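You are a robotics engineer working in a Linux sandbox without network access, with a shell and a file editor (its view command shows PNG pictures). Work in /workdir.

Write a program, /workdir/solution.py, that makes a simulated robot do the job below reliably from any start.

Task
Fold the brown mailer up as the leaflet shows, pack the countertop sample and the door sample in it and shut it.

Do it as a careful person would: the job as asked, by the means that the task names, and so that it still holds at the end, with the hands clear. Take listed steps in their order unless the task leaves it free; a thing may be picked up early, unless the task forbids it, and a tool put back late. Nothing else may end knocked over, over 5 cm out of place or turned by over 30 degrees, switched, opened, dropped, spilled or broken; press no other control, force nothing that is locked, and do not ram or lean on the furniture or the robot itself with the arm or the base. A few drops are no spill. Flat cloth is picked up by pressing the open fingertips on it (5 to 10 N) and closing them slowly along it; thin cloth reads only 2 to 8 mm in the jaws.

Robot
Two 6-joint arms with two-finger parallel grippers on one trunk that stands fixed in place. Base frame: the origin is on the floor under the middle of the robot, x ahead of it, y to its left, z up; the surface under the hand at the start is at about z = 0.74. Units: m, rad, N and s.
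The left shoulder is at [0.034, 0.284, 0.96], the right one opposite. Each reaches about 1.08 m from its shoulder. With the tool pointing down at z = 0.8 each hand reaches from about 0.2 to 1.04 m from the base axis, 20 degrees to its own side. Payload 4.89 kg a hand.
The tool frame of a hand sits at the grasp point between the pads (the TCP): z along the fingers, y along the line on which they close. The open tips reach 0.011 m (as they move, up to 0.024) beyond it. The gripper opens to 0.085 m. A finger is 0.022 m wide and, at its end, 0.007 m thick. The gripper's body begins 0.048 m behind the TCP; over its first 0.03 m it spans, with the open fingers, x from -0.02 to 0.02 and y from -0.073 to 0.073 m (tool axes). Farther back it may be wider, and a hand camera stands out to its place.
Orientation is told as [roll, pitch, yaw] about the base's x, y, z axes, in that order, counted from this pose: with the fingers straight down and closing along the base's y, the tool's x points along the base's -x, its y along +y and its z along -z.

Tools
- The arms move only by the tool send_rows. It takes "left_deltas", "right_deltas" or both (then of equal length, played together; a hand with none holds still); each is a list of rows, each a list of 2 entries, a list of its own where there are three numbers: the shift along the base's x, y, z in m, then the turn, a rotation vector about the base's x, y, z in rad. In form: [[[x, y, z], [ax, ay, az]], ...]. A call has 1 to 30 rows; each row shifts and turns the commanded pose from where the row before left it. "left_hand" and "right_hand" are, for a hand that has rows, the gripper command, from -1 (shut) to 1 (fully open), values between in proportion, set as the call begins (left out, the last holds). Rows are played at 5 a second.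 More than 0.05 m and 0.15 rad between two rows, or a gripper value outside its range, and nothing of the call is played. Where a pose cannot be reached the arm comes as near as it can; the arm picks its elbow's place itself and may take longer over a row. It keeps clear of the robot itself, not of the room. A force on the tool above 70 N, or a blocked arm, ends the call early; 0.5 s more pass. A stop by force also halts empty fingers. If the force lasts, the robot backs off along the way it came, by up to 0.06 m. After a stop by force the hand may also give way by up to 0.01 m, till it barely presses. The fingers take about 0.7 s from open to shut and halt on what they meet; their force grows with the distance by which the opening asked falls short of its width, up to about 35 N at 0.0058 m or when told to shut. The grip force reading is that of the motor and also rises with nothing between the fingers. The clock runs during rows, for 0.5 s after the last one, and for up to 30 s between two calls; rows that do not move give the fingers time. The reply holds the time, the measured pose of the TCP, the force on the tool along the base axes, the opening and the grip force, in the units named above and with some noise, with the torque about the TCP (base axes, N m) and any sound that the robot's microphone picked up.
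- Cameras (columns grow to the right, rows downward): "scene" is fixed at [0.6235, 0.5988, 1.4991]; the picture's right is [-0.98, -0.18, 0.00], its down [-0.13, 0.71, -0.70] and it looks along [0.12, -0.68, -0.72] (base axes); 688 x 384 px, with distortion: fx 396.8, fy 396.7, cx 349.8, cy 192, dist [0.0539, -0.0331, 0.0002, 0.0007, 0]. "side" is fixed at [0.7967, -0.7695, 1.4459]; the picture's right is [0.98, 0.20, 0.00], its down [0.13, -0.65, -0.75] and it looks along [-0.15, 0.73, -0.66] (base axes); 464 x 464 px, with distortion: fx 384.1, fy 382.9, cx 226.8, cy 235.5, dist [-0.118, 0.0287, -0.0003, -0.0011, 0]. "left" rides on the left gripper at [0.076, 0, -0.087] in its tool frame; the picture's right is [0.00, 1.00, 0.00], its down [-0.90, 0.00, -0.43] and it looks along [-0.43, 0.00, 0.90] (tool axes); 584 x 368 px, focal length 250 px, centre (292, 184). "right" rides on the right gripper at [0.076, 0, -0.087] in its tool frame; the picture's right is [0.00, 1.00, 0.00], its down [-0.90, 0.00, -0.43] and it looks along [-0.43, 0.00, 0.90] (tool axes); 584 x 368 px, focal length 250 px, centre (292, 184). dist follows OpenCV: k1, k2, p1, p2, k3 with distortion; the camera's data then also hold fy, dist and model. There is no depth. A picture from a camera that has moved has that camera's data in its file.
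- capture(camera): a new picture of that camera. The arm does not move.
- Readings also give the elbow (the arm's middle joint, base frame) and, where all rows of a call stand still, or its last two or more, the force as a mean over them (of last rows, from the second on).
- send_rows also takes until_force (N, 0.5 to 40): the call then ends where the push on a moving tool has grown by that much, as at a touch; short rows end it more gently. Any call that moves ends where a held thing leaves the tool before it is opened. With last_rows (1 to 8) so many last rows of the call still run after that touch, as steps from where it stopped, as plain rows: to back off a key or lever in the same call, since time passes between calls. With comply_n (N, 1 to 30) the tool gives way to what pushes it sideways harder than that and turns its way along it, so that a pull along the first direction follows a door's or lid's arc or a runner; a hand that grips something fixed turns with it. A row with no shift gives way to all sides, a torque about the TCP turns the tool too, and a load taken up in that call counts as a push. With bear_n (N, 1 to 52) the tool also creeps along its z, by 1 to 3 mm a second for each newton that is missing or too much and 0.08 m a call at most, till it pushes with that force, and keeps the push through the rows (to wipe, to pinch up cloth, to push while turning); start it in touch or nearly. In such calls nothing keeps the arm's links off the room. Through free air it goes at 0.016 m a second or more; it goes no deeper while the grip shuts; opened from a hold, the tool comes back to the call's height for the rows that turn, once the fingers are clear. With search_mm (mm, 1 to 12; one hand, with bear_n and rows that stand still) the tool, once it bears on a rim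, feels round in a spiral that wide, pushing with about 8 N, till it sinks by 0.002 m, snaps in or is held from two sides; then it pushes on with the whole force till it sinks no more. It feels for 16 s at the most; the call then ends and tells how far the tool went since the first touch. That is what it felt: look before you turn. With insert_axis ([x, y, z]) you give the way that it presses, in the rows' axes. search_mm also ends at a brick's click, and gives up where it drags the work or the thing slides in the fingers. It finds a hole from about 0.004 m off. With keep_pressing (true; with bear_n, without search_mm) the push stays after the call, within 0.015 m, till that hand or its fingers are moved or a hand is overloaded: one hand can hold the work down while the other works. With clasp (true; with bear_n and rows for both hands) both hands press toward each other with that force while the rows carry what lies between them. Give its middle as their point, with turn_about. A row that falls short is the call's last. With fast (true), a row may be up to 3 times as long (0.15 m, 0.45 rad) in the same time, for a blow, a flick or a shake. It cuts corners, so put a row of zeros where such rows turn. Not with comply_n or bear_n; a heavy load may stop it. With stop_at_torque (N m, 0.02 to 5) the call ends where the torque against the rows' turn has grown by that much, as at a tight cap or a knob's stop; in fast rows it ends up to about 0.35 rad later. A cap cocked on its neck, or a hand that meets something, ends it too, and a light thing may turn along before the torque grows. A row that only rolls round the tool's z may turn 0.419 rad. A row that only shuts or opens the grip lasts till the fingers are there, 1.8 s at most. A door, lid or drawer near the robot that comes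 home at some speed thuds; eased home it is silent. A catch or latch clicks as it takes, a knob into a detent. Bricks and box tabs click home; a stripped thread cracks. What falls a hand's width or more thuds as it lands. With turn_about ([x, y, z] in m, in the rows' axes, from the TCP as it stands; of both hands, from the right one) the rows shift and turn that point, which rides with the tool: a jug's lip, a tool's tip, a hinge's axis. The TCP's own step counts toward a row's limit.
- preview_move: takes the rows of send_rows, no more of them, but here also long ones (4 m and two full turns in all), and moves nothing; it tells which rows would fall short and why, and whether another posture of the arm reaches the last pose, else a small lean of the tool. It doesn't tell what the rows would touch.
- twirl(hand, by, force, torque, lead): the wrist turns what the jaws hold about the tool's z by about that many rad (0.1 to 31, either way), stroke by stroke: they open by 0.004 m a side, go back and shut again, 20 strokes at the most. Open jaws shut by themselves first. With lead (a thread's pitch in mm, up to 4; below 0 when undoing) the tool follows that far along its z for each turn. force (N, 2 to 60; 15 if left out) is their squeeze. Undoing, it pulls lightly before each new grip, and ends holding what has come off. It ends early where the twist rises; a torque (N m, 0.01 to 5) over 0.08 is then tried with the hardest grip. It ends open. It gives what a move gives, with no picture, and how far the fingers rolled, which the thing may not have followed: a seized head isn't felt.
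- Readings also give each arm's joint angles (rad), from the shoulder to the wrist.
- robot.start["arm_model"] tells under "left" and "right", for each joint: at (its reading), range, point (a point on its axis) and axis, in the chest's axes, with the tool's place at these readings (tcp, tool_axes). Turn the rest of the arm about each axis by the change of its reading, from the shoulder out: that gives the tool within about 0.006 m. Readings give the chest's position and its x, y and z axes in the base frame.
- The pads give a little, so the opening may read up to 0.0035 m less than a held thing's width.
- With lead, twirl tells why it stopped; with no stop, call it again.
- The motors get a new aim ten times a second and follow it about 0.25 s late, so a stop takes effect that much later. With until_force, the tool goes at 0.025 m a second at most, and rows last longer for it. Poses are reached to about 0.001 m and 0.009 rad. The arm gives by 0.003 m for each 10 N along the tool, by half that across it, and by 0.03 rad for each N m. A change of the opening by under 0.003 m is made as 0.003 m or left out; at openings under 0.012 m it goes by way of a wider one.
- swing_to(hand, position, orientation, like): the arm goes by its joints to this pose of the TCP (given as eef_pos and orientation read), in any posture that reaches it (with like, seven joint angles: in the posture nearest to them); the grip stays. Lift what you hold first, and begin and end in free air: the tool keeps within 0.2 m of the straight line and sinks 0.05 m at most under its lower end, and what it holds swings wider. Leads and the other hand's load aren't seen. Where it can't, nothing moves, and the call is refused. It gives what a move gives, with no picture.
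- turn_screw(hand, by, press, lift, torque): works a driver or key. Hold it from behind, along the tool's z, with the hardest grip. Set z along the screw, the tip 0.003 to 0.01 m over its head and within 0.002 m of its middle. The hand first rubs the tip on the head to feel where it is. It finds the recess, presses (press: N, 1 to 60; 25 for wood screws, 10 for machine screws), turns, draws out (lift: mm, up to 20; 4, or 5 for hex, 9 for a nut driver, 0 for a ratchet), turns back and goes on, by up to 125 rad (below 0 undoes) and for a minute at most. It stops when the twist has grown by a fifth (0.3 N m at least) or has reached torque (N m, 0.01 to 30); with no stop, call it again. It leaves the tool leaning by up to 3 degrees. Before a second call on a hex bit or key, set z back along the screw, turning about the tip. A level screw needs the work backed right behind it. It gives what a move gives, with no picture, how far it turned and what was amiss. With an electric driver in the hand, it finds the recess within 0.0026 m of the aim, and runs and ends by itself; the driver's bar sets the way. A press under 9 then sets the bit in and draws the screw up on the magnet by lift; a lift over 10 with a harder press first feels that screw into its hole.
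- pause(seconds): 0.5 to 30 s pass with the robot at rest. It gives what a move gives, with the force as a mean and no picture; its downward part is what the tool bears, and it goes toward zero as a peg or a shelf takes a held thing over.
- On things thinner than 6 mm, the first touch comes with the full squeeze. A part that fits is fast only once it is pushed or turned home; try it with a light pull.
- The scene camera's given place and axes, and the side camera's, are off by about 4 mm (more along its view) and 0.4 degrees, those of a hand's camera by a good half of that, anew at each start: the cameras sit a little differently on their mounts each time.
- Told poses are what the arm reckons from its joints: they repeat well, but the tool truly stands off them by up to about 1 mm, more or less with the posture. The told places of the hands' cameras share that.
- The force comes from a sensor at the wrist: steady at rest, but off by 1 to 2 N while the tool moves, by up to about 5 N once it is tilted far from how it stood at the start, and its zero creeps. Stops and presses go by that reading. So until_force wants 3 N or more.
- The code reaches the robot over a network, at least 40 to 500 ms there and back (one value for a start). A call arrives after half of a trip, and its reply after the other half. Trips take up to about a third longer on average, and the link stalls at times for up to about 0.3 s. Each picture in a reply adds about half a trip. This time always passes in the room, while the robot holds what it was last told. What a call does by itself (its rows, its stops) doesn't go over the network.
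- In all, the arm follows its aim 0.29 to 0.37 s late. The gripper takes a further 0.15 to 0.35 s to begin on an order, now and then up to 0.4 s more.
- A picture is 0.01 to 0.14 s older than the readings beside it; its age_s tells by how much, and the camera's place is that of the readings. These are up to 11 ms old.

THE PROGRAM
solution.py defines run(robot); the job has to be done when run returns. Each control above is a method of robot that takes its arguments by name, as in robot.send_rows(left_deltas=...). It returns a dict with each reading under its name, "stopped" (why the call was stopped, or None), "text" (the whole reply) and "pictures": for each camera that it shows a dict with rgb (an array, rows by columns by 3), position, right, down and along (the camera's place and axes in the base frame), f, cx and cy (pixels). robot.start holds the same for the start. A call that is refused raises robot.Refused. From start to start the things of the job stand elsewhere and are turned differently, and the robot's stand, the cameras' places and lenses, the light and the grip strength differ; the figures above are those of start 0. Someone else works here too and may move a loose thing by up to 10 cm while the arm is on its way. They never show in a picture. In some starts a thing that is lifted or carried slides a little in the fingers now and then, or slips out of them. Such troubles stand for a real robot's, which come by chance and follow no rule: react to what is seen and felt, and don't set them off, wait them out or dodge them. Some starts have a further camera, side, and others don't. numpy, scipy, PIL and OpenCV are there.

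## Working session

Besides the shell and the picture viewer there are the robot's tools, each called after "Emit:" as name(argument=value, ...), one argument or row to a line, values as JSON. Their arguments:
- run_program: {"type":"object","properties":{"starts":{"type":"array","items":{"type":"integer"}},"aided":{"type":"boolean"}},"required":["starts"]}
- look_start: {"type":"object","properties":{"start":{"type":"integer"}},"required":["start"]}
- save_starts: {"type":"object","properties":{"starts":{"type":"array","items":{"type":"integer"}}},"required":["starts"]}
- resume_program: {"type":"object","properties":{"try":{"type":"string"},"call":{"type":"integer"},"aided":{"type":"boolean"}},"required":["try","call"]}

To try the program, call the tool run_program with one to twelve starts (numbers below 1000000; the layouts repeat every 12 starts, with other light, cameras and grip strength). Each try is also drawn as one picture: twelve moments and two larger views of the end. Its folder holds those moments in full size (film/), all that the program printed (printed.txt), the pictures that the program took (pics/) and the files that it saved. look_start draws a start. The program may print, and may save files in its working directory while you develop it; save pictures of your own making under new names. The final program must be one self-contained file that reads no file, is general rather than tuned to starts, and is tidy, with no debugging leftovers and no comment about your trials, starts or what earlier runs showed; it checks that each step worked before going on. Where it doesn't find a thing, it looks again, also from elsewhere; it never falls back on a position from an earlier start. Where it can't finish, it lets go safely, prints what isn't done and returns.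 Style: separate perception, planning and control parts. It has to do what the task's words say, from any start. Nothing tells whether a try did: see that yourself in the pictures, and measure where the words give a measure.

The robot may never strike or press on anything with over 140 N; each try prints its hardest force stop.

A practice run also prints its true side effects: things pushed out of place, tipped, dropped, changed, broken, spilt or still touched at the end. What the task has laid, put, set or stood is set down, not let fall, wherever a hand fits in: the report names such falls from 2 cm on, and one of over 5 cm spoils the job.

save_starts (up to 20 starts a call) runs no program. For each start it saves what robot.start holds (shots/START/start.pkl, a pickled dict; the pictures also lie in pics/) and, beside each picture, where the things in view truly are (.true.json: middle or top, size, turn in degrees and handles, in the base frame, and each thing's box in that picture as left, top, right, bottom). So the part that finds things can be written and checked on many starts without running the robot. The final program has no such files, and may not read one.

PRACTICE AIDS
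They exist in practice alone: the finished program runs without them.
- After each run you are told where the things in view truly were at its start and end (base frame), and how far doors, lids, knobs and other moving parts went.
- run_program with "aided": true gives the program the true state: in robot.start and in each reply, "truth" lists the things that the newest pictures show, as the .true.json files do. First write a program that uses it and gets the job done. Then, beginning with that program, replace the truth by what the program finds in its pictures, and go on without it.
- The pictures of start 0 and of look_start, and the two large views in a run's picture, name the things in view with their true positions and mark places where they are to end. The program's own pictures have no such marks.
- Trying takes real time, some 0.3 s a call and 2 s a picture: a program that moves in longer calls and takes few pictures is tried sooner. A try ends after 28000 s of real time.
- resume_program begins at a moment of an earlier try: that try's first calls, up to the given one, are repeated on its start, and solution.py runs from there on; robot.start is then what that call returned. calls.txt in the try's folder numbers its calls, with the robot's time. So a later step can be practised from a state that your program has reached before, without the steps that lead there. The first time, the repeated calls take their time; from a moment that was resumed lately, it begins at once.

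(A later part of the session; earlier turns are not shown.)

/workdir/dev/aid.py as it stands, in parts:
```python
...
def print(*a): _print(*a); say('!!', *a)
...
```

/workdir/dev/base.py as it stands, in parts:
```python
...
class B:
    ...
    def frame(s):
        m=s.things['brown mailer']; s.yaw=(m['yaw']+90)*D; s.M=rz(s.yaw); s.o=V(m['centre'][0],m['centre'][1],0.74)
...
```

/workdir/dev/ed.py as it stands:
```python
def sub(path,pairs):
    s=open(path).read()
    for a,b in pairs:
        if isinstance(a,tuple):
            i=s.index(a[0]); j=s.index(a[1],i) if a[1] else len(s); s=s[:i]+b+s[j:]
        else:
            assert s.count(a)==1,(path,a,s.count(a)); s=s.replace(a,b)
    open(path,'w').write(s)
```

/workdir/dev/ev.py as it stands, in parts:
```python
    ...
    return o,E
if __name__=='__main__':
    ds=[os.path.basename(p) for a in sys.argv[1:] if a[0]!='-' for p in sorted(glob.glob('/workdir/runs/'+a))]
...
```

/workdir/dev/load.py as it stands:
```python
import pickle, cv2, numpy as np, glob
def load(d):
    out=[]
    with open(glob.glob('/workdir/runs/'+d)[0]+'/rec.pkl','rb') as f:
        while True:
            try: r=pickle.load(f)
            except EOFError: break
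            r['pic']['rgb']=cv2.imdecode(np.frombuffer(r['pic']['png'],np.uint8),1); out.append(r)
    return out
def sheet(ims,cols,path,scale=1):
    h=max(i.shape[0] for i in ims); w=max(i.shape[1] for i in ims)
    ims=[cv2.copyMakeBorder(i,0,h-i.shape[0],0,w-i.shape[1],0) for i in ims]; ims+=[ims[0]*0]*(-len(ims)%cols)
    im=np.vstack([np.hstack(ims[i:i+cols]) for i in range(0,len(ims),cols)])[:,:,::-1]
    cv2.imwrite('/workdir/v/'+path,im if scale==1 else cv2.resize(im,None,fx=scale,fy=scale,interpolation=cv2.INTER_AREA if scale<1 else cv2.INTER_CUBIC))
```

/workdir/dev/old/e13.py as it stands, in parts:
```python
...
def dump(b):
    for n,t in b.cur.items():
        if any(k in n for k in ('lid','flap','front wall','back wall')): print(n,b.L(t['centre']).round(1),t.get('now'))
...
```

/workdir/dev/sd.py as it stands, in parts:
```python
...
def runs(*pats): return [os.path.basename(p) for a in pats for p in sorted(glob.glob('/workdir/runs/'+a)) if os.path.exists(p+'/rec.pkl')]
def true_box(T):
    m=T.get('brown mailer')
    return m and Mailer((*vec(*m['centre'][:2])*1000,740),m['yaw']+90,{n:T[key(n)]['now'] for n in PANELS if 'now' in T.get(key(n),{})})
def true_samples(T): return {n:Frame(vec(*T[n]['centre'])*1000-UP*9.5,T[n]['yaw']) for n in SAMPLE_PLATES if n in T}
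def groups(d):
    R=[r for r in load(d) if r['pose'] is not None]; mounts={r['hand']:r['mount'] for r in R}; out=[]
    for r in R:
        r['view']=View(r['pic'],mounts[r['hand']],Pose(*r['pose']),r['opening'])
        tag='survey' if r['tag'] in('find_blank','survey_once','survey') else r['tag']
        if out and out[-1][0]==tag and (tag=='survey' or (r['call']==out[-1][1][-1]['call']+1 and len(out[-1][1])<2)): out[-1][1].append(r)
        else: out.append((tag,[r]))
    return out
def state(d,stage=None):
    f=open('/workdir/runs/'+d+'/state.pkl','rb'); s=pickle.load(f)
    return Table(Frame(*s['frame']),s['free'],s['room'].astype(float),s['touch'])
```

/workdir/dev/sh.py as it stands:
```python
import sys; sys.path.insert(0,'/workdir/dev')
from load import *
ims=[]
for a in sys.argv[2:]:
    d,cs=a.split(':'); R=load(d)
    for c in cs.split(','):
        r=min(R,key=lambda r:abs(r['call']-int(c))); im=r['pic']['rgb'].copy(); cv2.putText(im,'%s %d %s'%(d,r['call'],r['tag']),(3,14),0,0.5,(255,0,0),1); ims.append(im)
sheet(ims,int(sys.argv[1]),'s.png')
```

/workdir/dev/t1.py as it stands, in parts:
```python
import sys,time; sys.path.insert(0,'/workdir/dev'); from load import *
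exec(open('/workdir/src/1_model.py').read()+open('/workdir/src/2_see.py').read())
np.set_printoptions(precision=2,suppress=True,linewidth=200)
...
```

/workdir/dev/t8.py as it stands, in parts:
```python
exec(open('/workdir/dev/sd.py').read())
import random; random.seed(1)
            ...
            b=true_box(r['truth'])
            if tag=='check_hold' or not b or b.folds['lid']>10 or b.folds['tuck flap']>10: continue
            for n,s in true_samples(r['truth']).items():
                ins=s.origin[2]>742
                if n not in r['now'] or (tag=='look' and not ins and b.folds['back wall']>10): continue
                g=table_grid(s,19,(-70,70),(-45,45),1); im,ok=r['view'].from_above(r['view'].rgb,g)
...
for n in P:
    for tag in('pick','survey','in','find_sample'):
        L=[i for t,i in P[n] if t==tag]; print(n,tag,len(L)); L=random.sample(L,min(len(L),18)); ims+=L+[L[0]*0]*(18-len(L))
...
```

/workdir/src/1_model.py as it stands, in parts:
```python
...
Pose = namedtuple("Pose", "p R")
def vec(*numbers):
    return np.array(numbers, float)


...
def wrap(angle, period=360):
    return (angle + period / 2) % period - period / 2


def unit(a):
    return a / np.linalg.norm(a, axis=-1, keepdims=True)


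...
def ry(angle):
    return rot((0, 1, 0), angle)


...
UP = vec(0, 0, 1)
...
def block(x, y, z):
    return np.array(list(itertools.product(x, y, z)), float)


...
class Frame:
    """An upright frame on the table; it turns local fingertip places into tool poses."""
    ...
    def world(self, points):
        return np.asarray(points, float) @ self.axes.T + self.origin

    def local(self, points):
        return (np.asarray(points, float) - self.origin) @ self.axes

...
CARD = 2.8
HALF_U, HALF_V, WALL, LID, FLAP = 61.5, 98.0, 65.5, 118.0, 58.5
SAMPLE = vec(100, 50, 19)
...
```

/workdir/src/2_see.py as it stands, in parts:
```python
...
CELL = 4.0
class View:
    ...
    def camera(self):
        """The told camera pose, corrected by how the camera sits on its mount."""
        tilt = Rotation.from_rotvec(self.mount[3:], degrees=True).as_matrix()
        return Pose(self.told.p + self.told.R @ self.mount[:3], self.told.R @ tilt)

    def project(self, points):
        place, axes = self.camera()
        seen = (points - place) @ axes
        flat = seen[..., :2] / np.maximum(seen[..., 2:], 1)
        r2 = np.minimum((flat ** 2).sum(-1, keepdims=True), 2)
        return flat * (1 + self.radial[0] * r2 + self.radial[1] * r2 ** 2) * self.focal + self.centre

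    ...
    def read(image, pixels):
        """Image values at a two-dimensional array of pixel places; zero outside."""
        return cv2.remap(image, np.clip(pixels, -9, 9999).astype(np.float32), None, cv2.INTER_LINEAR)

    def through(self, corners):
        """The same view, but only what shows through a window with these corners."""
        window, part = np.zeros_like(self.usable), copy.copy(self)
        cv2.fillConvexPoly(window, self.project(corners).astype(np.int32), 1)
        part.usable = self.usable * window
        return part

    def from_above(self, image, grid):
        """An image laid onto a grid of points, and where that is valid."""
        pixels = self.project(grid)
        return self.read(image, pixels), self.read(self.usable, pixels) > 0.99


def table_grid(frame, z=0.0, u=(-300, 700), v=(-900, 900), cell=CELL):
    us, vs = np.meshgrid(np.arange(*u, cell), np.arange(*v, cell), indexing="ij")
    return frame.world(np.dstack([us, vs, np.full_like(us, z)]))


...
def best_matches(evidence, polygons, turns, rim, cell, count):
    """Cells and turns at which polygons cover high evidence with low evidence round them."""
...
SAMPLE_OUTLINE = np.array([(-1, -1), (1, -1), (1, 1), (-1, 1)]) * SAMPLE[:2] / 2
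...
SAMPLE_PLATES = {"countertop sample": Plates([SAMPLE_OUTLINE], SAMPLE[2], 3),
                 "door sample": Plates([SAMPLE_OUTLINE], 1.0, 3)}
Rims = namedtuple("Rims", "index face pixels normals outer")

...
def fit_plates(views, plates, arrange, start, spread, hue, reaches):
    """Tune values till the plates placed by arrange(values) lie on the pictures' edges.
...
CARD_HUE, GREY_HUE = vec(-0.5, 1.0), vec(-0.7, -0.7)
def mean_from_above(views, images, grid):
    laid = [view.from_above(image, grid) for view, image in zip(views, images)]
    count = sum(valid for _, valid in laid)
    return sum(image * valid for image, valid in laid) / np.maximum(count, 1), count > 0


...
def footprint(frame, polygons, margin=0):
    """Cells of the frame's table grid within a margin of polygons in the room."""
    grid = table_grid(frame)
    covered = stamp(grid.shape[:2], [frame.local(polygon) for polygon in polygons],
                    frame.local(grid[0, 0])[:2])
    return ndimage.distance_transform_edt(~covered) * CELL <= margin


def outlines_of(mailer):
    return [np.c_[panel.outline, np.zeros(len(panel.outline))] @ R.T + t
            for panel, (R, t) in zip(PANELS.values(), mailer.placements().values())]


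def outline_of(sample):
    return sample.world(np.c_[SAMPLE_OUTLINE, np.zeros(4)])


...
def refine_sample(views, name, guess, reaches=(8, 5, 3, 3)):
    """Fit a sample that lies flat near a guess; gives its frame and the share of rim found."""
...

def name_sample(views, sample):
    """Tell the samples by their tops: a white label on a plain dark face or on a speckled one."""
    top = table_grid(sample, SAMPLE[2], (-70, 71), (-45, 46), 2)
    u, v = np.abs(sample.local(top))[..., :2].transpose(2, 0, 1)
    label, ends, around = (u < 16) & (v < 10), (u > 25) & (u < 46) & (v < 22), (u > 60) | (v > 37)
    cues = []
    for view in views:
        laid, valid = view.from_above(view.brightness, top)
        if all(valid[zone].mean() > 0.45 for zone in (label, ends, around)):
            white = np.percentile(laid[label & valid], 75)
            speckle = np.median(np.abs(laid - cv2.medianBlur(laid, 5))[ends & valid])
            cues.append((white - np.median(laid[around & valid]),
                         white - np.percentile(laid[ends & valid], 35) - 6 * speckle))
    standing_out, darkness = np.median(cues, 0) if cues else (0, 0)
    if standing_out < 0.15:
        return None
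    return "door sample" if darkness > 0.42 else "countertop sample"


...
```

View /workdir/v/s.png

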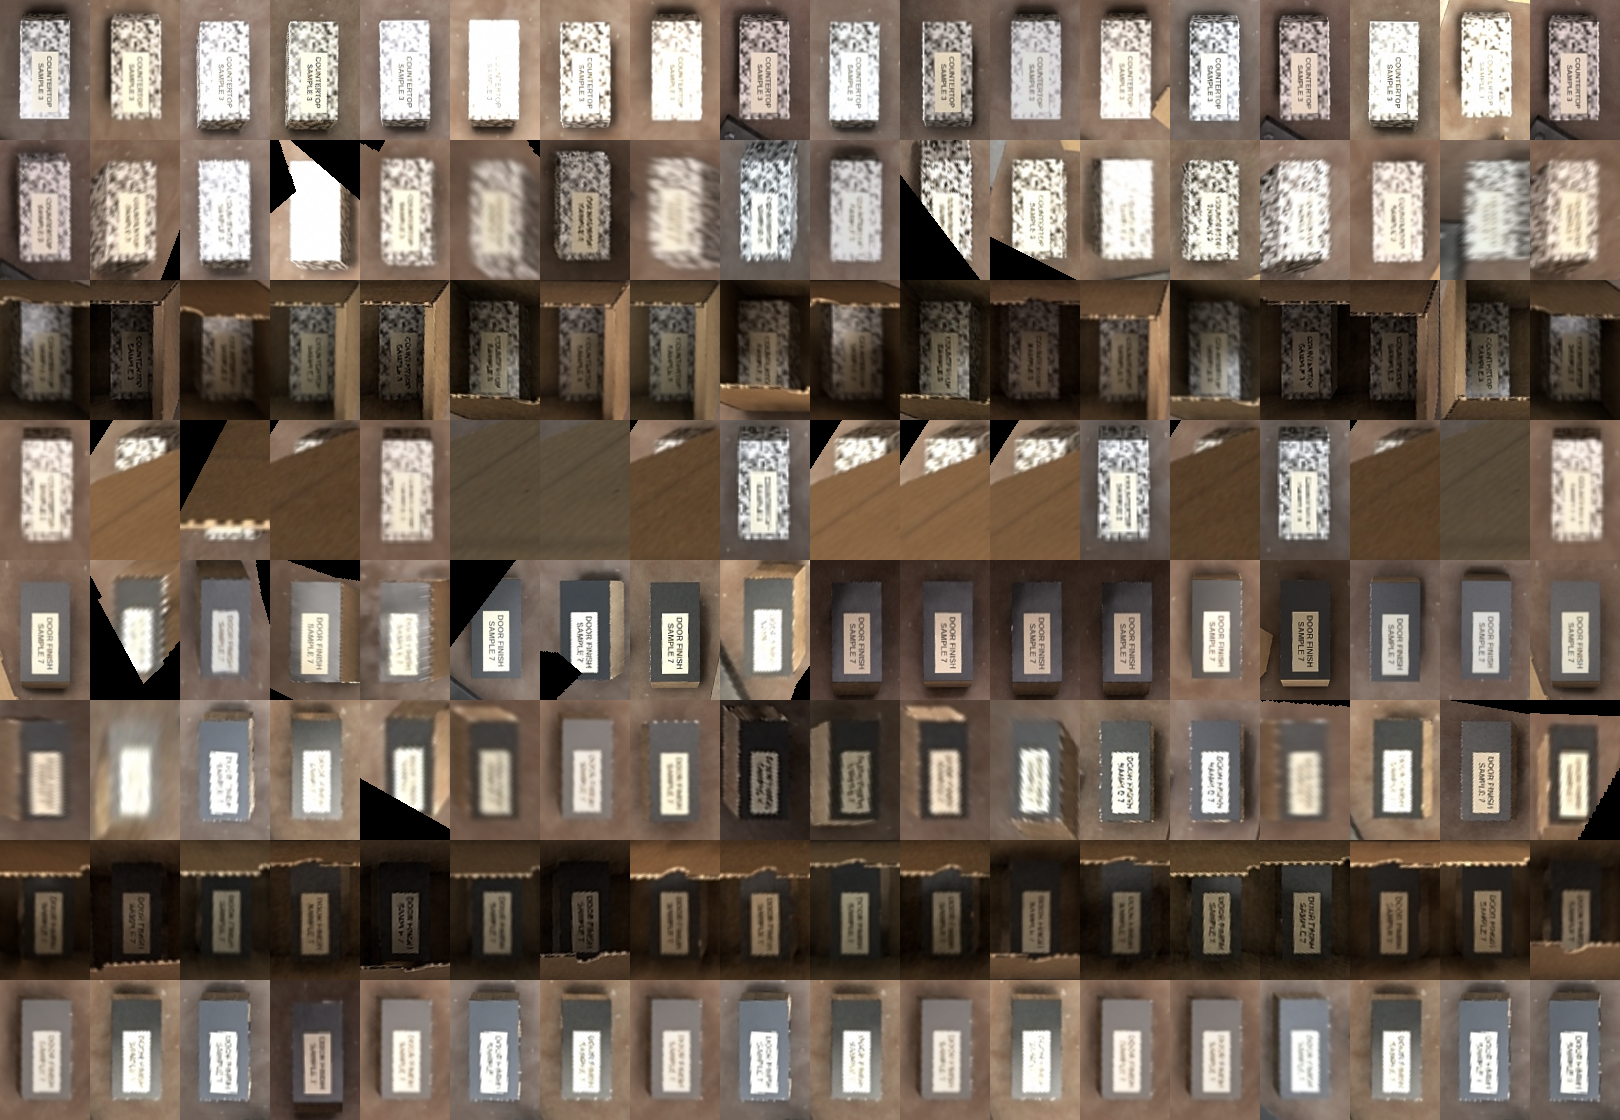

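```bash
cd /workdir; cat > dev/t9.py <<'E'
exec(open('/workdir/dev/sd.py').read())
def past(view,box):
    part=copy.copy(view); hid=np.zeros_like(view.usable)
    for o in outlines_of(box):
        if o[:,2].max()>box.origin[2]+15: cv2.fillConvexPoly(hid,view.project(o).astype(np.int32),1)
    part.usable=view.usable*(1-cv2.dilate(hid,np.ones((5,5)))); return part
def cands(views,frame,u,v,count):
    grid=table_grid(frame,SAMPLE[2],u,v); cues=[]
    for view in views:
        cue=(view.chroma@GREY_HUE).astype(np.float32); laid,valid=view.from_above(cue,grid)
        cues.append(np.clip(cue-np.median(laid[valid] if valid.any() else 0),0,0.2))
    evidence,_=mean_from_above(views,cues,grid)
    return [Frame(grid[c]-UP*SAMPLE[2],frame.yaw+t) for c,t in best_matches(evidence,[SAMPLE_OUTLINE],range(-90,90,10),16,CELL,count)]
def patches(views,s):
    g=table_grid(s,19,(-90,91),(-64,65),2); out=[]
    for v in views:
        b,ok=v.from_above(v.brightness,g); out.append((b,v.from_above(v.chroma,g)[0],ok,np.linalg.norm(v.camera().p-s.origin),s.local(v.camera().p)))
    return out
def one(d):
    out=[]
    try: table=state(d)
    except: return out
    nf=0
    for tag,rs in groups(d):
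        T=rs[-1]['truth']; b=true_box(T); S=true_samples(T); vs=[r['view'] for r in rs]
        if tag=='check_hold' or not b or b.folds['lid']>10 or b.folds['tuck flap']>10: continue
        if tag=='find_sample':
            nf+=1
            if nf>4: continue
        ins=[n for n,s in S.items() if s.origin[2]>742]
        if tag=='look' and ins:
            tag='in'; rim=b.world([(u*(HALF_U-2),v*(HALF_V-10),WALL) for u,v in((-1,-1),(1,-1),(1,1),(-1,1))]); vs=[v.through(rim) for v in vs]
            C=cands(vs,Frame(b.world((0,0,CARD)),b.yaw),(-100,100),(-130,130),6)
        elif tag=='look' and b.folds['back wall']>10 and b.folds['right outer wall']<60: continue
        else:
            vs=[past(v,b) for v in vs]
            if tag=='pick':
                near=min(S.values(),key=lambda s:np.linalg.norm(s.origin-rs[0]['pose'][0]))
                if np.linalg.norm(near.origin-rs[0]['pose'][0])>220: continue
                C=cands(vs,near,(-160,160),(-160,160),4)
            else: C=cands(vs,table.frame,(-40,480),(-800,800),12)
        for k,c in enumerate(C):
            for name in SAMPLE_PLATES:
                s,share=refine_sample(vs,name,c)
                is_=[n for n,t in S.items() if np.linalg.norm((t.origin-s.origin)[:2])<8 and abs(wrap(t.yaw-s.yaw,180))<6]
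                near=[n for n,t in S.items() if np.linalg.norm((t.origin-s.origin)[:2])<50]
                if share>0.3 or is_: out.append(dict(d=d,call=rs[-1]['call'],tag=tag,k=k,name=name,share=share,true=is_[0] if is_ else None,near=bool(near),P=patches(vs,s),free=table.free[footprint(table.frame,[outline_of(s)])].mean() if footprint(table.frame,[outline_of(s)]).any() else 0,
                    err=S[is_[0]].local(s.origin)[:2] if is_ else None))
    return out
if __name__=='__main__':
    R=sum(Pool(2).map(one,runs('03[789]*','04*'),1),[]); pickle.dump(R,open('/tmp/cands.pkl','wb')); print(len(R))
E
time python3 dev/t9.py; grep -h HELD runs/0{38,39,40,41}*/log.txt | awk '$NF>1' | head -20
```

```text
4448
   HELD [-0.1 -0.   0.3] 0.1 0.73 true [-10.6  -0.2   0.6] 5
   HELD [-0.4  0.   0.4] 0.5 0.73 true [-10.3  -1.2   0.2] 6
   HELD [0.3 0.  0.3] 0.1 0.54 true [-11.7  -0.1   2.3] 6
   HELD [-12.   -0.    2.7] -3.3 0.69 true [-11.9   0.4   2.1] 6
   HELD [-9.2  0.  -1.3] -5.9 0.63 true [-11.5  -0.6  -0.1] 8
   HELD [-10.8  -0.   -3.9] -4.4 0.72 true [-12.1  -1.   -3.3] 7
real	1m17.707s
user	2m11.607s
sys	0m16.651s
```

```bash
cd /workdir; cat > dev/t10.py <<'E'
import pickle,numpy as np,cv2,collections
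np.set_printoptions(precision=2,suppress=True,linewidth=200)
R=pickle.load(open('/tmp/cands.pkl','rb'))
u,v=np.meshgrid(np.arange(-90,91,2.),np.arange(-64,65,2.),indexing='ij')
face=(abs(u)<47)&(abs(v)<22.5); ring=((abs(u)>60)|(abs(v)>35))&(abs(u)<75)&(abs(v)<50)
def feats(r):
    F=[]
    for b,c,ok,dist,eye in r['P']:
        if ok[face].mean()<0.6 or ok[ring].mean()<0.2: continue
        best=None
        for e in(1,-1):
            lab=(abs(e*u-12)<28)&(abs(v)<11.5)&ok; rest=face&~((abs(e*u-12)<33)&(abs(v)<17))&ok
            con=np.percentile(b[lab],60)-np.median(b[rest]); sp=np.subtract(*np.percentile(b[rest],(85,15)))
            if best is None or con-sp>best[0]-best[1]: best=(con,sp,np.percentile(b[lab],60)-np.median(b[ring&ok]),lab,rest)
        con,sp,so,lab,rest=best
        cr=np.median(c[ring&ok],0); grey=(np.median(c[rest],0)-cr)@[-.7,-.7]
        plain=(np.linalg.norm(c[ring&ok]-cr,axis=1)<0.12).mean()
        even=(np.linalg.norm(c[rest]-np.median(c[rest],0),axis=1)<0.1).mean()
        calm=np.subtract(*np.percentile(b[ring&ok],(80,20)))
        F.append((con,sp,con-sp,so,grey,plain,even,calm))
    return np.array(F).reshape(-1,8)
if __name__=='__main__':
    G=collections.defaultdict(list)
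    for r in R:
        F=feats(r)
        if not len(F): continue
        t='in' if r['tag']=='in' else 'out'
        if r['true']==r['name']: k=(t,r['name'])
        elif not r['near'] and r['share']>0.45: k=(t,'false')
        else: continue
        G[k].append([r['share'],r['free'],*np.median(F,0)])
    print('share free | con sp con-sp standout grey plain even calm')
    for k,a in sorted(G.items()):
        print(k,len(a))
        for p in(0,2,10,50,90,98,100): print('  %3d'%p,np.percentile(a,p,axis=0))
E
python3 dev/t10.py
```

```text
share free | con sp con-sp standout grey plain even calm
('in', 'countertop sample') 42
    0 [ 0.67  1.    0.24  0.38 -0.37  0.68  0.23  0.83  0.76  0.37]
    2 [ 0.72  1.    0.25  0.44 -0.35  0.7   0.23  0.85  0.76  0.39]
   10 [ 0.84  1.    0.29  0.47 -0.27  0.82  0.24  0.88  0.78  0.4 ]
   50 [ 0.93  1.    0.39  0.56 -0.14  1.06  0.25  0.94  0.91  0.54]
   90 [ 0.97  1.    0.6   0.76 -0.08  1.19  0.28  0.99  0.97  0.83]
   98 [ 0.99  1.    0.64  0.84 -0.04  1.33  0.3   0.99  0.99  1.01]
  100 [ 1.    1.    0.71  0.87 -0.01  1.41  0.31  1.    0.99  1.21]
('in', 'door sample') 23
    0 [ 0.73  1.    0.56  0.11 -0.29  0.91  0.22  0.8   0.66  0.33]
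    2 [ 0.75  1.    0.63  0.13 -0.13  0.93  0.22  0.8   0.66  0.37]
   10 [0.78 1.   0.77 0.16 0.09 0.98 0.25 0.83 0.71 0.44]
   50 [0.88 1.   1.04 0.42 0.75 1.08 0.3  0.95 0.87 0.69]
   90 [0.97 1.   1.2  0.8  1.   1.21 0.37 0.99 0.95 0.95]
   98 [0.98 1.   1.35 0.89 1.04 1.24 0.38 1.   0.97 1.17]
  100 [0.98 1.   1.45 0.89 1.04 1.24 0.38 1.   0.97 1.23]
('in', 'false') 2
    0 [ 0.47  1.    0.22  0.34 -0.36  1.37  0.15  0.68  0.88  1.14]
    2 [ 0.47  1.    0.22  0.35 -0.36  1.37  0.15  0.68  0.89  1.14]
   10 [ 0.47  1.    0.23  0.37 -0.34  1.38  0.15  0.68  0.89  1.15]
   50 [ 0.49  1.    0.25  0.49 -0.24  1.4   0.15  0.7   0.93  1.15]
   90 [ 0.51  1.    0.28  0.62 -0.14  1.42  0.16  0.72  0.97  1.16]
   98 [ 0.51  1.    0.28  0.64 -0.12  1.43  0.16  0.72  0.97  1.16]
  100 [ 0.51  1.    0.28  0.65 -0.12  1.43  0.16  0.72  0.97  1.16]
('out', 'countertop sample') 202
    0 [ 0.38  1.   -0.01  0.   -0.37  0.47  0.1   0.67  0.9   0.08]
    2 [ 0.52  1.    0.02  0.06 -0.27  0.5   0.1   0.83  0.9   0.09]
   10 [ 0.62  1.    0.07  0.15 -0.18  0.64  0.13  0.84  0.98  0.11]
   50 [ 0.8   1.    0.16  0.23 -0.09  0.79  0.16  0.98  1.    0.25]
   90 [0.96 1.   0.24 0.37 0.01 0.95 0.19 1.   1.   0.44]
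   98 [0.99 1.   0.28 0.51 0.03 0.98 0.22 1.   1.   0.53]
  100 [1.   1.   0.32 0.62 0.04 1.13 0.25 1.   1.   0.65]
('out', 'door sample') 240
    0 [0.53 0.36 0.43 0.02 0.27 0.54 0.12 0.67 0.9  0.09]
    2 [0.66 1.   0.55 0.04 0.32 0.58 0.13 0.79 0.94 0.11]
   10 [0.79 1.   0.7  0.06 0.48 0.63 0.16 0.87 0.99 0.13]
   50 [0.93 1.   0.85 0.16 0.64 0.75 0.19 0.99 1.   0.23]
   90 [1.   1.   1.06 0.33 0.93 0.9  0.22 1.   1.   0.41]
   98 [1.   1.   1.14 0.52 1.07 1.03 0.26 1.   1.   0.54]
  100 [1.   1.   1.37 0.55 1.23 1.29 0.29 1.   1.   0.74]
('out', 'false') 2236
    0 [ 0.45  0.   -0.72  0.01 -1.08 -0.5  -0.1   0.    0.04  0.14]
    2 [ 0.46  0.   -0.14  0.05 -0.81 -0.33  0.1   0.07  0.17  0.23]
   10 [ 0.48  0.   -0.01  0.14 -0.55 -0.2   0.13  0.12  0.23  0.32]
   50 [ 0.54  0.09  0.09  0.43 -0.26  0.23  0.32  0.38  0.62  0.51]
   90 [ 0.65  0.44  0.29  0.65 -0.1   0.8   0.61  0.75  1.    0.84]
   98 [ 0.71  0.64  0.38  0.88 -0.03  0.92  0.72  0.85  1.    1.05]
  100 [0.83 0.83 1.1  2.04 0.01 1.04 0.81 1.   1.   1.33]
```

```bash
cd /workdir; cat > dev/t11.py <<'E'
exec(open('/workdir/dev/t10.py').read().split("if __name__")[0])
G=collections.defaultdict(list); n=collections.Counter()
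for r in R:
    F=feats(r)
    if not len(F) or r['tag']=='in': continue
    con,sp,_,so,grey,plain,even,calm=np.median(F,0)
    name='door sample' if con>0.38 else 'countertop sample'
    if name!=r['name']: continue
    if r['share']>0.5 and so>0.35 and plain>0.6 and even>0.8:
        k='true' if r['true']==name else 'near' if r['near'] else 'false'; n[k,r['tag']]+=1
        if k!='true' and n[k,r['tag']]<6: print(k,r['d'],r['call'],r['tag'],name[:4],np.array([r['share'],r['free'],con,sp,so,grey,plain,even,calm]))
    elif r['true']==name: print('missed',r['d'],r['call'],r['tag'],name[:4],np.array([r['share'],r['free'],con,sp,so,grey,plain,even,calm]))
print(n)
for t in('pick','survey','look','find_sample','in'):
    e=np.abs([r['err'] for r in R if r['true']==r['name'] and r['tag']==t and r['share']>0.5]); print(t,len(e),np.percentile(e,(50,95,100),axis=0).T)
E
python3 dev/t11.py
```

```text
near 037_start1 46 look door [0.61 1.   0.85 0.27 0.74 0.13 0.91 0.94 0.26]
near 037_start1 60 look door [0.77 1.   0.88 0.13 0.77 0.15 0.94 0.9  0.29]
near 037_start1 87 look door [0.73 1.   0.81 0.46 0.73 0.17 0.92 0.93 0.36]
false 037_start1 152 look coun [0.51 0.47 0.32 0.55 0.56 0.11 0.85 0.99 0.37]
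false 037_start2 46 look coun [0.57 0.65 0.05 0.16 0.62 0.3  0.64 0.89 0.87]
false 037_start2 56 look coun [0.59 0.45 0.07 0.25 0.7  0.28 0.62 0.88 0.73]
false 037_start3 44 look coun [0.57 0.42 0.07 0.29 0.79 0.31 0.64 0.86 0.69]
false 037_start3 58 look coun [0.6  0.39 0.09 0.32 0.81 0.31 0.63 0.87 0.71]
near 037_start3 84 look door [0.52 1.   0.5  0.87 0.92 0.12 0.97 0.93 0.57]
near 038_start1 53 look door [0.55 1.   0.84 0.3  0.77 0.13 0.92 0.95 0.26]
missed 040_start29 47 look coun [0.38 1.   0.19 0.28 0.66 0.14 1.   0.99 0.11]
false 041_start48 282 find_sample coun [0.54 0.   0.08 0.3  0.43 0.08 0.82 0.87 0.44]
false 041_start48 312 find_sample coun [0.6  0.   0.05 0.07 0.9  0.14 0.84 1.   1.04]
false 041_start48 312 find_sample coun [0.56 0.   0.08 0.23 0.43 0.08 0.83 0.88 0.5 ]
false 041_start48 322 find_sample coun [0.6  0.   0.05 0.07 0.92 0.14 0.85 0.99 1.08]
false 041_start49 20 find_sample coun [0.62 0.   0.01 0.04 0.7  0.23 0.79 1.   0.63]
missed 041_start49 260 look coun [0.44 1.   0.08 0.07 0.53 0.18 1.   1.   0.29]
false 041_start49 305 pick door [0.52 0.14 0.43 0.7  0.68 0.15 0.63 0.91 0.52]
missed 041_start57 27 look coun [0.42 1.   0.07 0.14 0.8  0.15 0.86 1.   0.46]
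missed 041_start57 37 look coun [0.39 1.   0.1  0.13 0.81 0.15 0.89 1.   0.4 ]
false 041_start59 17 survey coun [0.57 0.   0.   0.06 0.48 0.1  0.85 0.86 0.52]
false 041_start59 17 survey coun [0.55 0.   0.04 0.19 0.51 0.19 0.63 0.97 0.74]
Counter({('true', 'look'): 258, ('true', 'pick'): 90, ('false', 'look'): 66, ('true', 'survey'): 48, ('true', 'find_sample'): 42, ('false', 'find_sample'): 26, ('near', 'look'): 9, ('false', 'survey'): 2, ('false', 'pick'): 1})
pick 91 [[0.66 2.23 4.21]
 [0.59 1.82 2.62]]
survey 48 [[0.9  1.97 2.21]
 [0.75 1.85 2.29]]
look 259 [[1.1  3.03 6.19]
 [1.09 3.1  6.69]]
find_sample 42 [[0.89 2.7  3.44]
 [1.43 2.09 2.19]]
in 65 [[1.1  5.95 6.69]
 [0.73 1.61 2.31]]
```

```bash
cd /workdir; cp -r src /tmp/src_041; cat > /tmp/e1.py <<'E'
exec(open('/workdir/dev/ed.py').read())
sub('/workdir/src/2_see.py',[
(('    def through(self, corners):','    def from_above(self'),'''    def masked(self, polygons, inside):
        """The same view, but only what shows inside, or else outside, of polygons in the room."""
        covered, part = np.zeros_like(self.usable), copy.copy(self)
        for polygon in polygons:
            cv2.fillConvexPoly(covered, self.project(polygon).astype(np.int32), 1)
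        part.usable = self.usable * (covered if inside else 1 - cv2.dilate(covered, np.ones((5, 5))))
        return part

'''),
])
s=open('/workdir/src/2_see.py').read(); s=s[:s.index('def name_sample(')]
s+='''def sample_looks(views, sample):
    """What tells a sample: a white label on an evenly coloured top, with plain ground round it.

    Gives how much brighter the label is than the rest of the top and than the ground, and
    the shares of the top and of the ground that are of one colour.
    """
    def evenness(colours):
        return (np.linalg.norm(colours - np.median(colours, 0), axis=1) < 0.11).mean()

    grid = table_grid(sample, SAMPLE[2], (-74, 75), (-48, 49), 2)
    u, v = sample.local(grid)[..., 0], np.abs(sample.local(grid)[..., 1])
    top, ground = (np.abs(u) < 47) & (v < 23), (np.abs(u) > 61) | (v > 35)
    cues = []
    for view in views:
        (light, valid), (colour, _) = (view.from_above(image, grid) for image in (view.brightness, view.chroma))
        if valid[top].mean() > 0.6 and valid[ground].mean() > 0.2:
            either_way = []
            for along in (np.abs(u - LABEL_U), np.abs(u + LABEL_U)):
                white = np.percentile(light[valid & (along < 27) & (v < 11)], 60)
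                rest = valid & top & ((along > 33) | (v > 17))
                either_way.append((white - np.median(light[rest]), white - np.median(light[valid & ground]),
                                   evenness(colour[rest]), evenness(colour[valid & ground])))
            cues.append(max(either_way))
    return Looks(*np.median(cues or [(0, 0, 0, 0)], 0))


def sight_samples(views, frame, u, v, count):
    """Fits of either sample at the grey oblongs in a part of a frame's plane, the best first."""
    grid = table_grid(frame, SAMPLE[2], u, v)
    cues = []
    for view in views:
        cue = (view.chroma @ GREY_HUE).astype(np.float32)
        laid, valid = view.from_above(cue, grid)
        cues.append(np.clip(cue - np.median(laid[valid] if valid.any() else 0), 0, 0.2))
    evidence, _ = mean_from_above(views, cues, grid)
    sightings = []
    for cell, turn in best_matches(evidence, [SAMPLE_OUTLINE], range(-90, 90, 10), 16, CELL, count):
        for name in SAMPLE_PLATES:
            sample, share = refine_sample(views, name, Frame(grid[cell] - UP * SAMPLE[2], frame.yaw + turn))
            looks = sample_looks(views, sample)
            if share > 0.45 and looks.above_ground > 0.3:
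                sightings.append((share + looks.even_ground, name, sample, looks))
    return [sighting[1:] for sighting in sorted(sightings, key=lambda sighting: -sighting[0])]


def samples_on_table(views, edge, box, free=None):
    """The samples on the table, by name; where its free cells are known, only on those."""
    standing = [outline for outline in outlines_of(box) if outline[:, 2].max() > box.origin[2] + SAMPLE[2]]
    views, found = [view.masked(standing, False) for view in views], {}
    for name, sample, looks in sight_samples(views, edge, (0, 480), (-800, 800), 14):
        cells = footprint(edge, [outline_of(sample)])
        if (name == ("door sample" if looks.above_top > 0.38 else "countertop sample")
                and looks.even_top > 0.8 and looks.even_ground > 0.55
                and (free is None or (cells & free).sum() > 0.7 * cells.sum())):
            found.setdefault(name, sample)
    return found


def samples_inside(views, box):
    """The samples that lie flat on the box's floor; in its shade they are not told apart."""
    rim = box.world([(u * (HALF_U - 2), v * (HALF_V - 10), WALL) for u, v in ((-1, -1), (1, -1), (1, 1), (-1, 1))])
    floor, found = Frame(box.world((0, 0, CARD)), box.yaw), []
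    for _, sample, looks in sight_samples([view.masked([rim], True) for view in views], floor,
                                          (-100, 100), (-130, 130), 6):
        if looks.even_top > 0.5 and all(np.linalg.norm(sample.origin - other.origin) > 42 for other in found):
            found.append(sample)
    return found


def gripped_offset(view, name, sample):
    """How far along its length a gripped sample, still lying, is off its supposed place."""
    plates = SAMPLE_PLATES[name]
    fit = max((fit_plates([view], plates,
                          lambda values: [(sample.axes, sample.world((values[0], 0, SAMPLE[2] - plates.thickness)))],
                          vec(shift), vec(10), GREY_HUE, (12, 8, 5, 4)) for shift in (0, -14, 14, -28, 28)),
              key=lambda fit: fit.support[0, 0] * (1 - abs(fit.values[0]) / 400))
    return fit.values[0]


def top_patterns(view, tool, poses):
    """The fine pattern where a held sample's top would be at each pose in the tool's frame."""
    detail = cv2.GaussianBlur(view.brightness, (0, 0), 3) - cv2.GaussianBlur(view.brightness, (0, 0), 9)
    top = block(np.arange(-44, 45, 2), np.arange(-20, 21, 2), (SAMPLE[2],))
    patterns = view.read(detail, view.project(np.array([top @ R.T + p for p, R in poses]) @ tool.R.T + tool.p))
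    return unit(patterns - patterns.mean(1, keepdims=True) + 1e-6)


def slip_of(view, tool, held, pattern):
    """How a held sample has slid, sunk and tipped since its top showed this pattern."""
    slips = block(np.arange(-24, 25, 2), np.arange(-12, 3, 3), np.arange(-24, 25, 4))
    likeness = top_patterns(view, tool, [slipped(held, slip) for slip in slips]) @ pattern
    return slips[np.argmax(likeness + 0.25 * ~slips.any(1))]


def slipped(held, slip):
    return Pose(held.p + held.R @ vec(slip[0], 0, slip[1]), held.R @ ry(slip[2]))
'''
s=s.replace('''Rims = namedtuple("Rims"''','''LABEL_U = 12
Looks = namedtuple("Looks", "above_top above_ground even_top even_ground")
Rims = namedtuple("Rims"''')
open('/workdir/src/2_see.py','w').write(s)
E
python3 /tmp/e1.py; cat > dev/t12.py <<'E'
exec(open('/workdir/dev/sd.py').read())
import collections
def one(d):
    out=[];n=collections.Counter();E=[]
    try: table=state(d)
    except: return out,n,E
    nf=0
    for tag,rs in groups(d):
        T=rs[-1]['truth']; b=true_box(T); S=true_samples(T); vs=[r['view'] for r in rs]; now=set(sum((r['now'] for r in rs),[]))
        if tag=='check_hold' or not b or b.folds['lid']>10 or b.folds['tuck flap']>10: continue
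        if tag=='find_sample':
            nf+=1
            if nf>4: continue
        ins={k:s for k,s in S.items() if s.origin[2]>742}; w='%s %d %s'%(d,rs[-1]['call'],tag)
        if tag=='look' and b.folds['right outer wall']>60:
            f=samples_inside(vs,b); n['in']+=1
            e=[min((t.local(s.origin)[:2] for s in f),key=np.linalg.norm,default=vec(99,99)) for t in ins.values()]; E+=[('in',x) for x in e]
            if len(f)!=len(ins) or any(np.abs(x).max()>9 for x in e): out.append('%s inside found %d of %d %s'%(w,len(f),len(ins),e))
            continue
        if tag=='look' and b.folds['back wall']>10: continue
        f=samples_on_table(vs,table.frame,b,None if tag=='survey' else table.free); n[tag]+=1
        for k,t in S.items():
            if k in ins: continue
            if k in f:
                e=t.local(f[k].origin)[:2]; E.append((tag,e))
                if np.abs(e).max()>8: out.append('%s WRONG %s %s'%(w,k,e))
            elif tag!='look' and (tag!='pick' or np.linalg.norm(t.origin-rs[0]['pose'][0])<200): out.append('%s missed %s'%(w,k))
            elif tag=='look': n['look miss']+=1
    return out,n,E
if __name__=='__main__':
    R=Pool(2).map(one,runs(*(sys.argv[1:] or('03[789]*','04*'))),1)
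    print('\n'.join(sum((r[0] for r in R),[])[:50])); print(sum((r[1] for r in R),collections.Counter())); E=sum((r[2] for r in R),[])
    for t in('pick','survey','look','find_sample','in'):
        e=np.abs([x for k,x in E if k==t]); len(e) and print(t,len(e),np.percentile(e,(50,95,100),axis=0).T.ravel())
E
time python3 dev/t12.py
```

```text
037_start1 33 pick missed countertop sample
037_start3 33 look WRONG door sample [133.84  57.09]
037_start3 61 pick missed door sample
038_start1 38 pick missed countertop sample
038_start6 315 look inside found 3 of 2 [array([-0.14, -1.19]), array([-1.08, -0.04])]
039_start16 40 pick missed countertop sample
039_start16 60 pick missed countertop sample
039_start16 80 pick missed countertop sample
040_start31 231 look inside found 1 of 0 []
040_start34 277 pick missed door sample
041_start48 279 look inside found 1 of 0 []
041_start48 285 look inside found 1 of 0 []
041_start49 20 find_sample missed door sample
041_start49 305 pick missed door sample
041_start50 264 look inside found 1 of 0 []
041_start50 274 look inside found 1 of 0 []
041_start50 311 look inside found 1 of 0 []
041_start50 368 look inside found 1 of 0 []
041_start50 432 look inside found 1 of 0 []
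041_start50 452 look inside found 1 of 0 []
041_start56 20 pick missed door sample
041_start56 400 pick missed door sample
041_start57 27 look WRONG countertop sample [-1010.57   125.89]
041_start57 37 look WRONG countertop sample [-1011.77   125.65]
041_start59 47 look WRONG countertop sample [-8.04 -0.46]
041_start59 57 look WRONG countertop sample [-27.49  -0.27]
Counter({'in': 142, 'pick': 126, 'look': 126, 'look miss': 77, 'survey': 24, 'find_sample': 22})
pick 100 [0.72 2.3  4.23 0.78 3.01 7.91]
survey 48 [0.9  1.97 2.21 0.75 1.85 2.29]
look 175 [   1.11    4.58 1011.77    1.08    3.6   125.89]
find_sample 41 [0.88 2.72 3.44 1.45 2.1  2.19]
in 62 [1.03 5.93 6.69 0.79 1.62 2.31]
real	1m7.105s
user	2m4.477s
sys	0m6.198s
```

```bash
cd /workdir; python3 dev/sh.py 3 037_start1:33 037_start3:61 039_start16:40 040_start34:277 041_start49:20,305 041_start56:20,400 041_start57:27 041_start50:264,263 038_start6:315; python3 -c "
import cv2; im=cv2.imread('/workdir/v/s.png'); cv2.imwrite('/workdir/v/s.png',cv2.resize(im,None,fx=.8,fy=.8,interpolation=cv2.INTER_AREA))"; sed -n '1,45p' runs/041_start49/log.txt | cut -c1-250
```

```text
== 0 find the mailer from call 0
1 2s find_blank: l [540 250 340] F[-1 -1 0] o85 r [540 -189 340] F[-1 2 0] o85 |
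4 6s feel_table: l [724 352 38] F[0 0 0] o0 r [723 141 38] F[0 1 0] o0 |
5 9s feel_table: l [724 352 28] F[0 0 0] o0 | STOP stopped in row 7 (left hand): the force on the tool changed
6 11s feel_table: r [723 141 28] F[0 1 1] o0 | STOP stopped in row 7 (right hand): the force on the tool changed
7 12s feel_table: l [723 352 58] F[0 0 0] o0 |
8 14s feel_table: r [723 141 58] F[0 1 0] o0 |
9 16s survey_once: l [575 401 254] F[1 -1 0] o85 r [574 153 255] F[-2 2 1] o85 |
12 20s survey_once: l [689 447 311] F[0 0 0] o85 r [690 108 309] F[0 0 0] o85 |
15 26s survey_once: l [689 488 310] F[0 0 0] o85 r [690 67 312] F[0 1 0] o85 | teal@[819 610 773 -96 0]
   box [734.8 235.4 740.5] 136.92521790491784 edge [570.  235.4 740.5] 0.0 {'left': np.float64(0.0), 'right': np.float64(0.0)} {'countertop sample': (array([718.8, -30.7]), -76)} span (np.float64(-216.0), np.float64(348.0))
== 1 lay the blank at the table's edge from call 17
18 31s find_sample: l [250 -109 315] F[0 1 0] o85 r [-92 257 314] F[1 0 -1] o85 |
21 34s stand_aside: l [305 -71 290] F[0 0 0] o85 | teal@[732 610 773 -84 0]
22 37s pick: r [-147 190 137] F[1 0 0] o85 |
24 39s pick: r [-167 203 100] F[0 0 -1] o85 |
25 41s grip_sample: r [-166 203 56] F[1 0 0] o63 |
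26 43s grip_sample: r [-166 203 30] F[0 0 0] o63 |
27 45s grip_sample: r [-167 203 30] F[0 0 -1] o50 |
28 46s check_hold: r [-166 203 30] F[1 0 0] o50 |
   HELD [ 2.  -0.  -1.8] 0.1 0.91 true [ 2.9 -0.3 -1.6] 0
30 47s lift_sample: r [-167 203 44] F[1 0 -3] o50 | countertop@[719 -33 763 104 0]
31 51s park: r [-157 210 43] F[1 0 -2] o50 | countertop@[712 -26 763 180 0]
32 52s check_hold: r [-157 210 43] F[1 0 -2] o50 |
   HELD [11.7 -0.  -2.2] 5.8 0.73 true [ 1.8 -0.7 -0.5] 0
34 54s park: r [-146 218 34] F[0 -2 4] o50 | countertop@[700 -25 754 -180 6]
35 56s park: r [-146 219 34] F[2 0 0] o58 | countertop@[700 -25 749 -180 0]
36 57s park: r [-146 219 71] F[2 0 0] o58 |
37 59s park: r [-156 209 161] F[2 0 0] o58 |
38 61s look: l [238 -5 254] F[-1 0 0] o85 r [69 177 256] F[2 0 1] o85 |
   LOOK 0.1s [734.7 235.4] 137.0 
   err [ 0.5 -0.1] -0.0 
41 65s slide_blank: l [81 -166 82] F[0 0 0] o0 r [-81 166 82] F[0 0 0] o0 |
42 66s slide_blank: l [81 -166 39] F[0 0 0] o0 r [-81 165 38] F[1 1 0] o0 |
43 68s slide_blank: l [81 -166 25] F[0 0 0] o0 r [-81 165 24] F[1 -1 0] o0 |
44 69s slide_blank: l [74 -161 24] F[1 -1 2] o0 r [-76 160 24] F[-2 2 5] o0 |
45 76s slide_blank: l [-64 -50 24] F[2 -2 6] o0 r [189 195 22] F[0 -1 0] o0 | brown@[641 225 742 -24 0]
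46 77s slide_blank: l [-66 -44 24] F[2 -3 6] o0 r [197 190 22] F[1 0 0] o0 | brown@[638 226 742 -26 0]
47 78s slide_blank: l [-68 -46 24] F[2 3 6] o0 r [199 194 22] F[0 0 0] o0 |
48 79s slide_blank: l [-68 -47 82] F[0 0 0] o0 r [198 194 82] F[0 0 0] o0 |
49 84s look: l [116 169 254] F[0 -2 0] o85 r [-106 57 254] F[1 2 1] o85 |
   LOOK 0.1s [638.7 226.1] 64.0 
   err [ 0.4 -0.6] 0.0 
52 88s slide_blank: l [139 143 84] F[0 0 0] o0 r [-81 -167 83] F[1 1 0] o0 |
53 89s slide_blank: l [138 143 39] F[0 0 0] o0 r [-81 -166 39] F[1 2 1] o0 |
```

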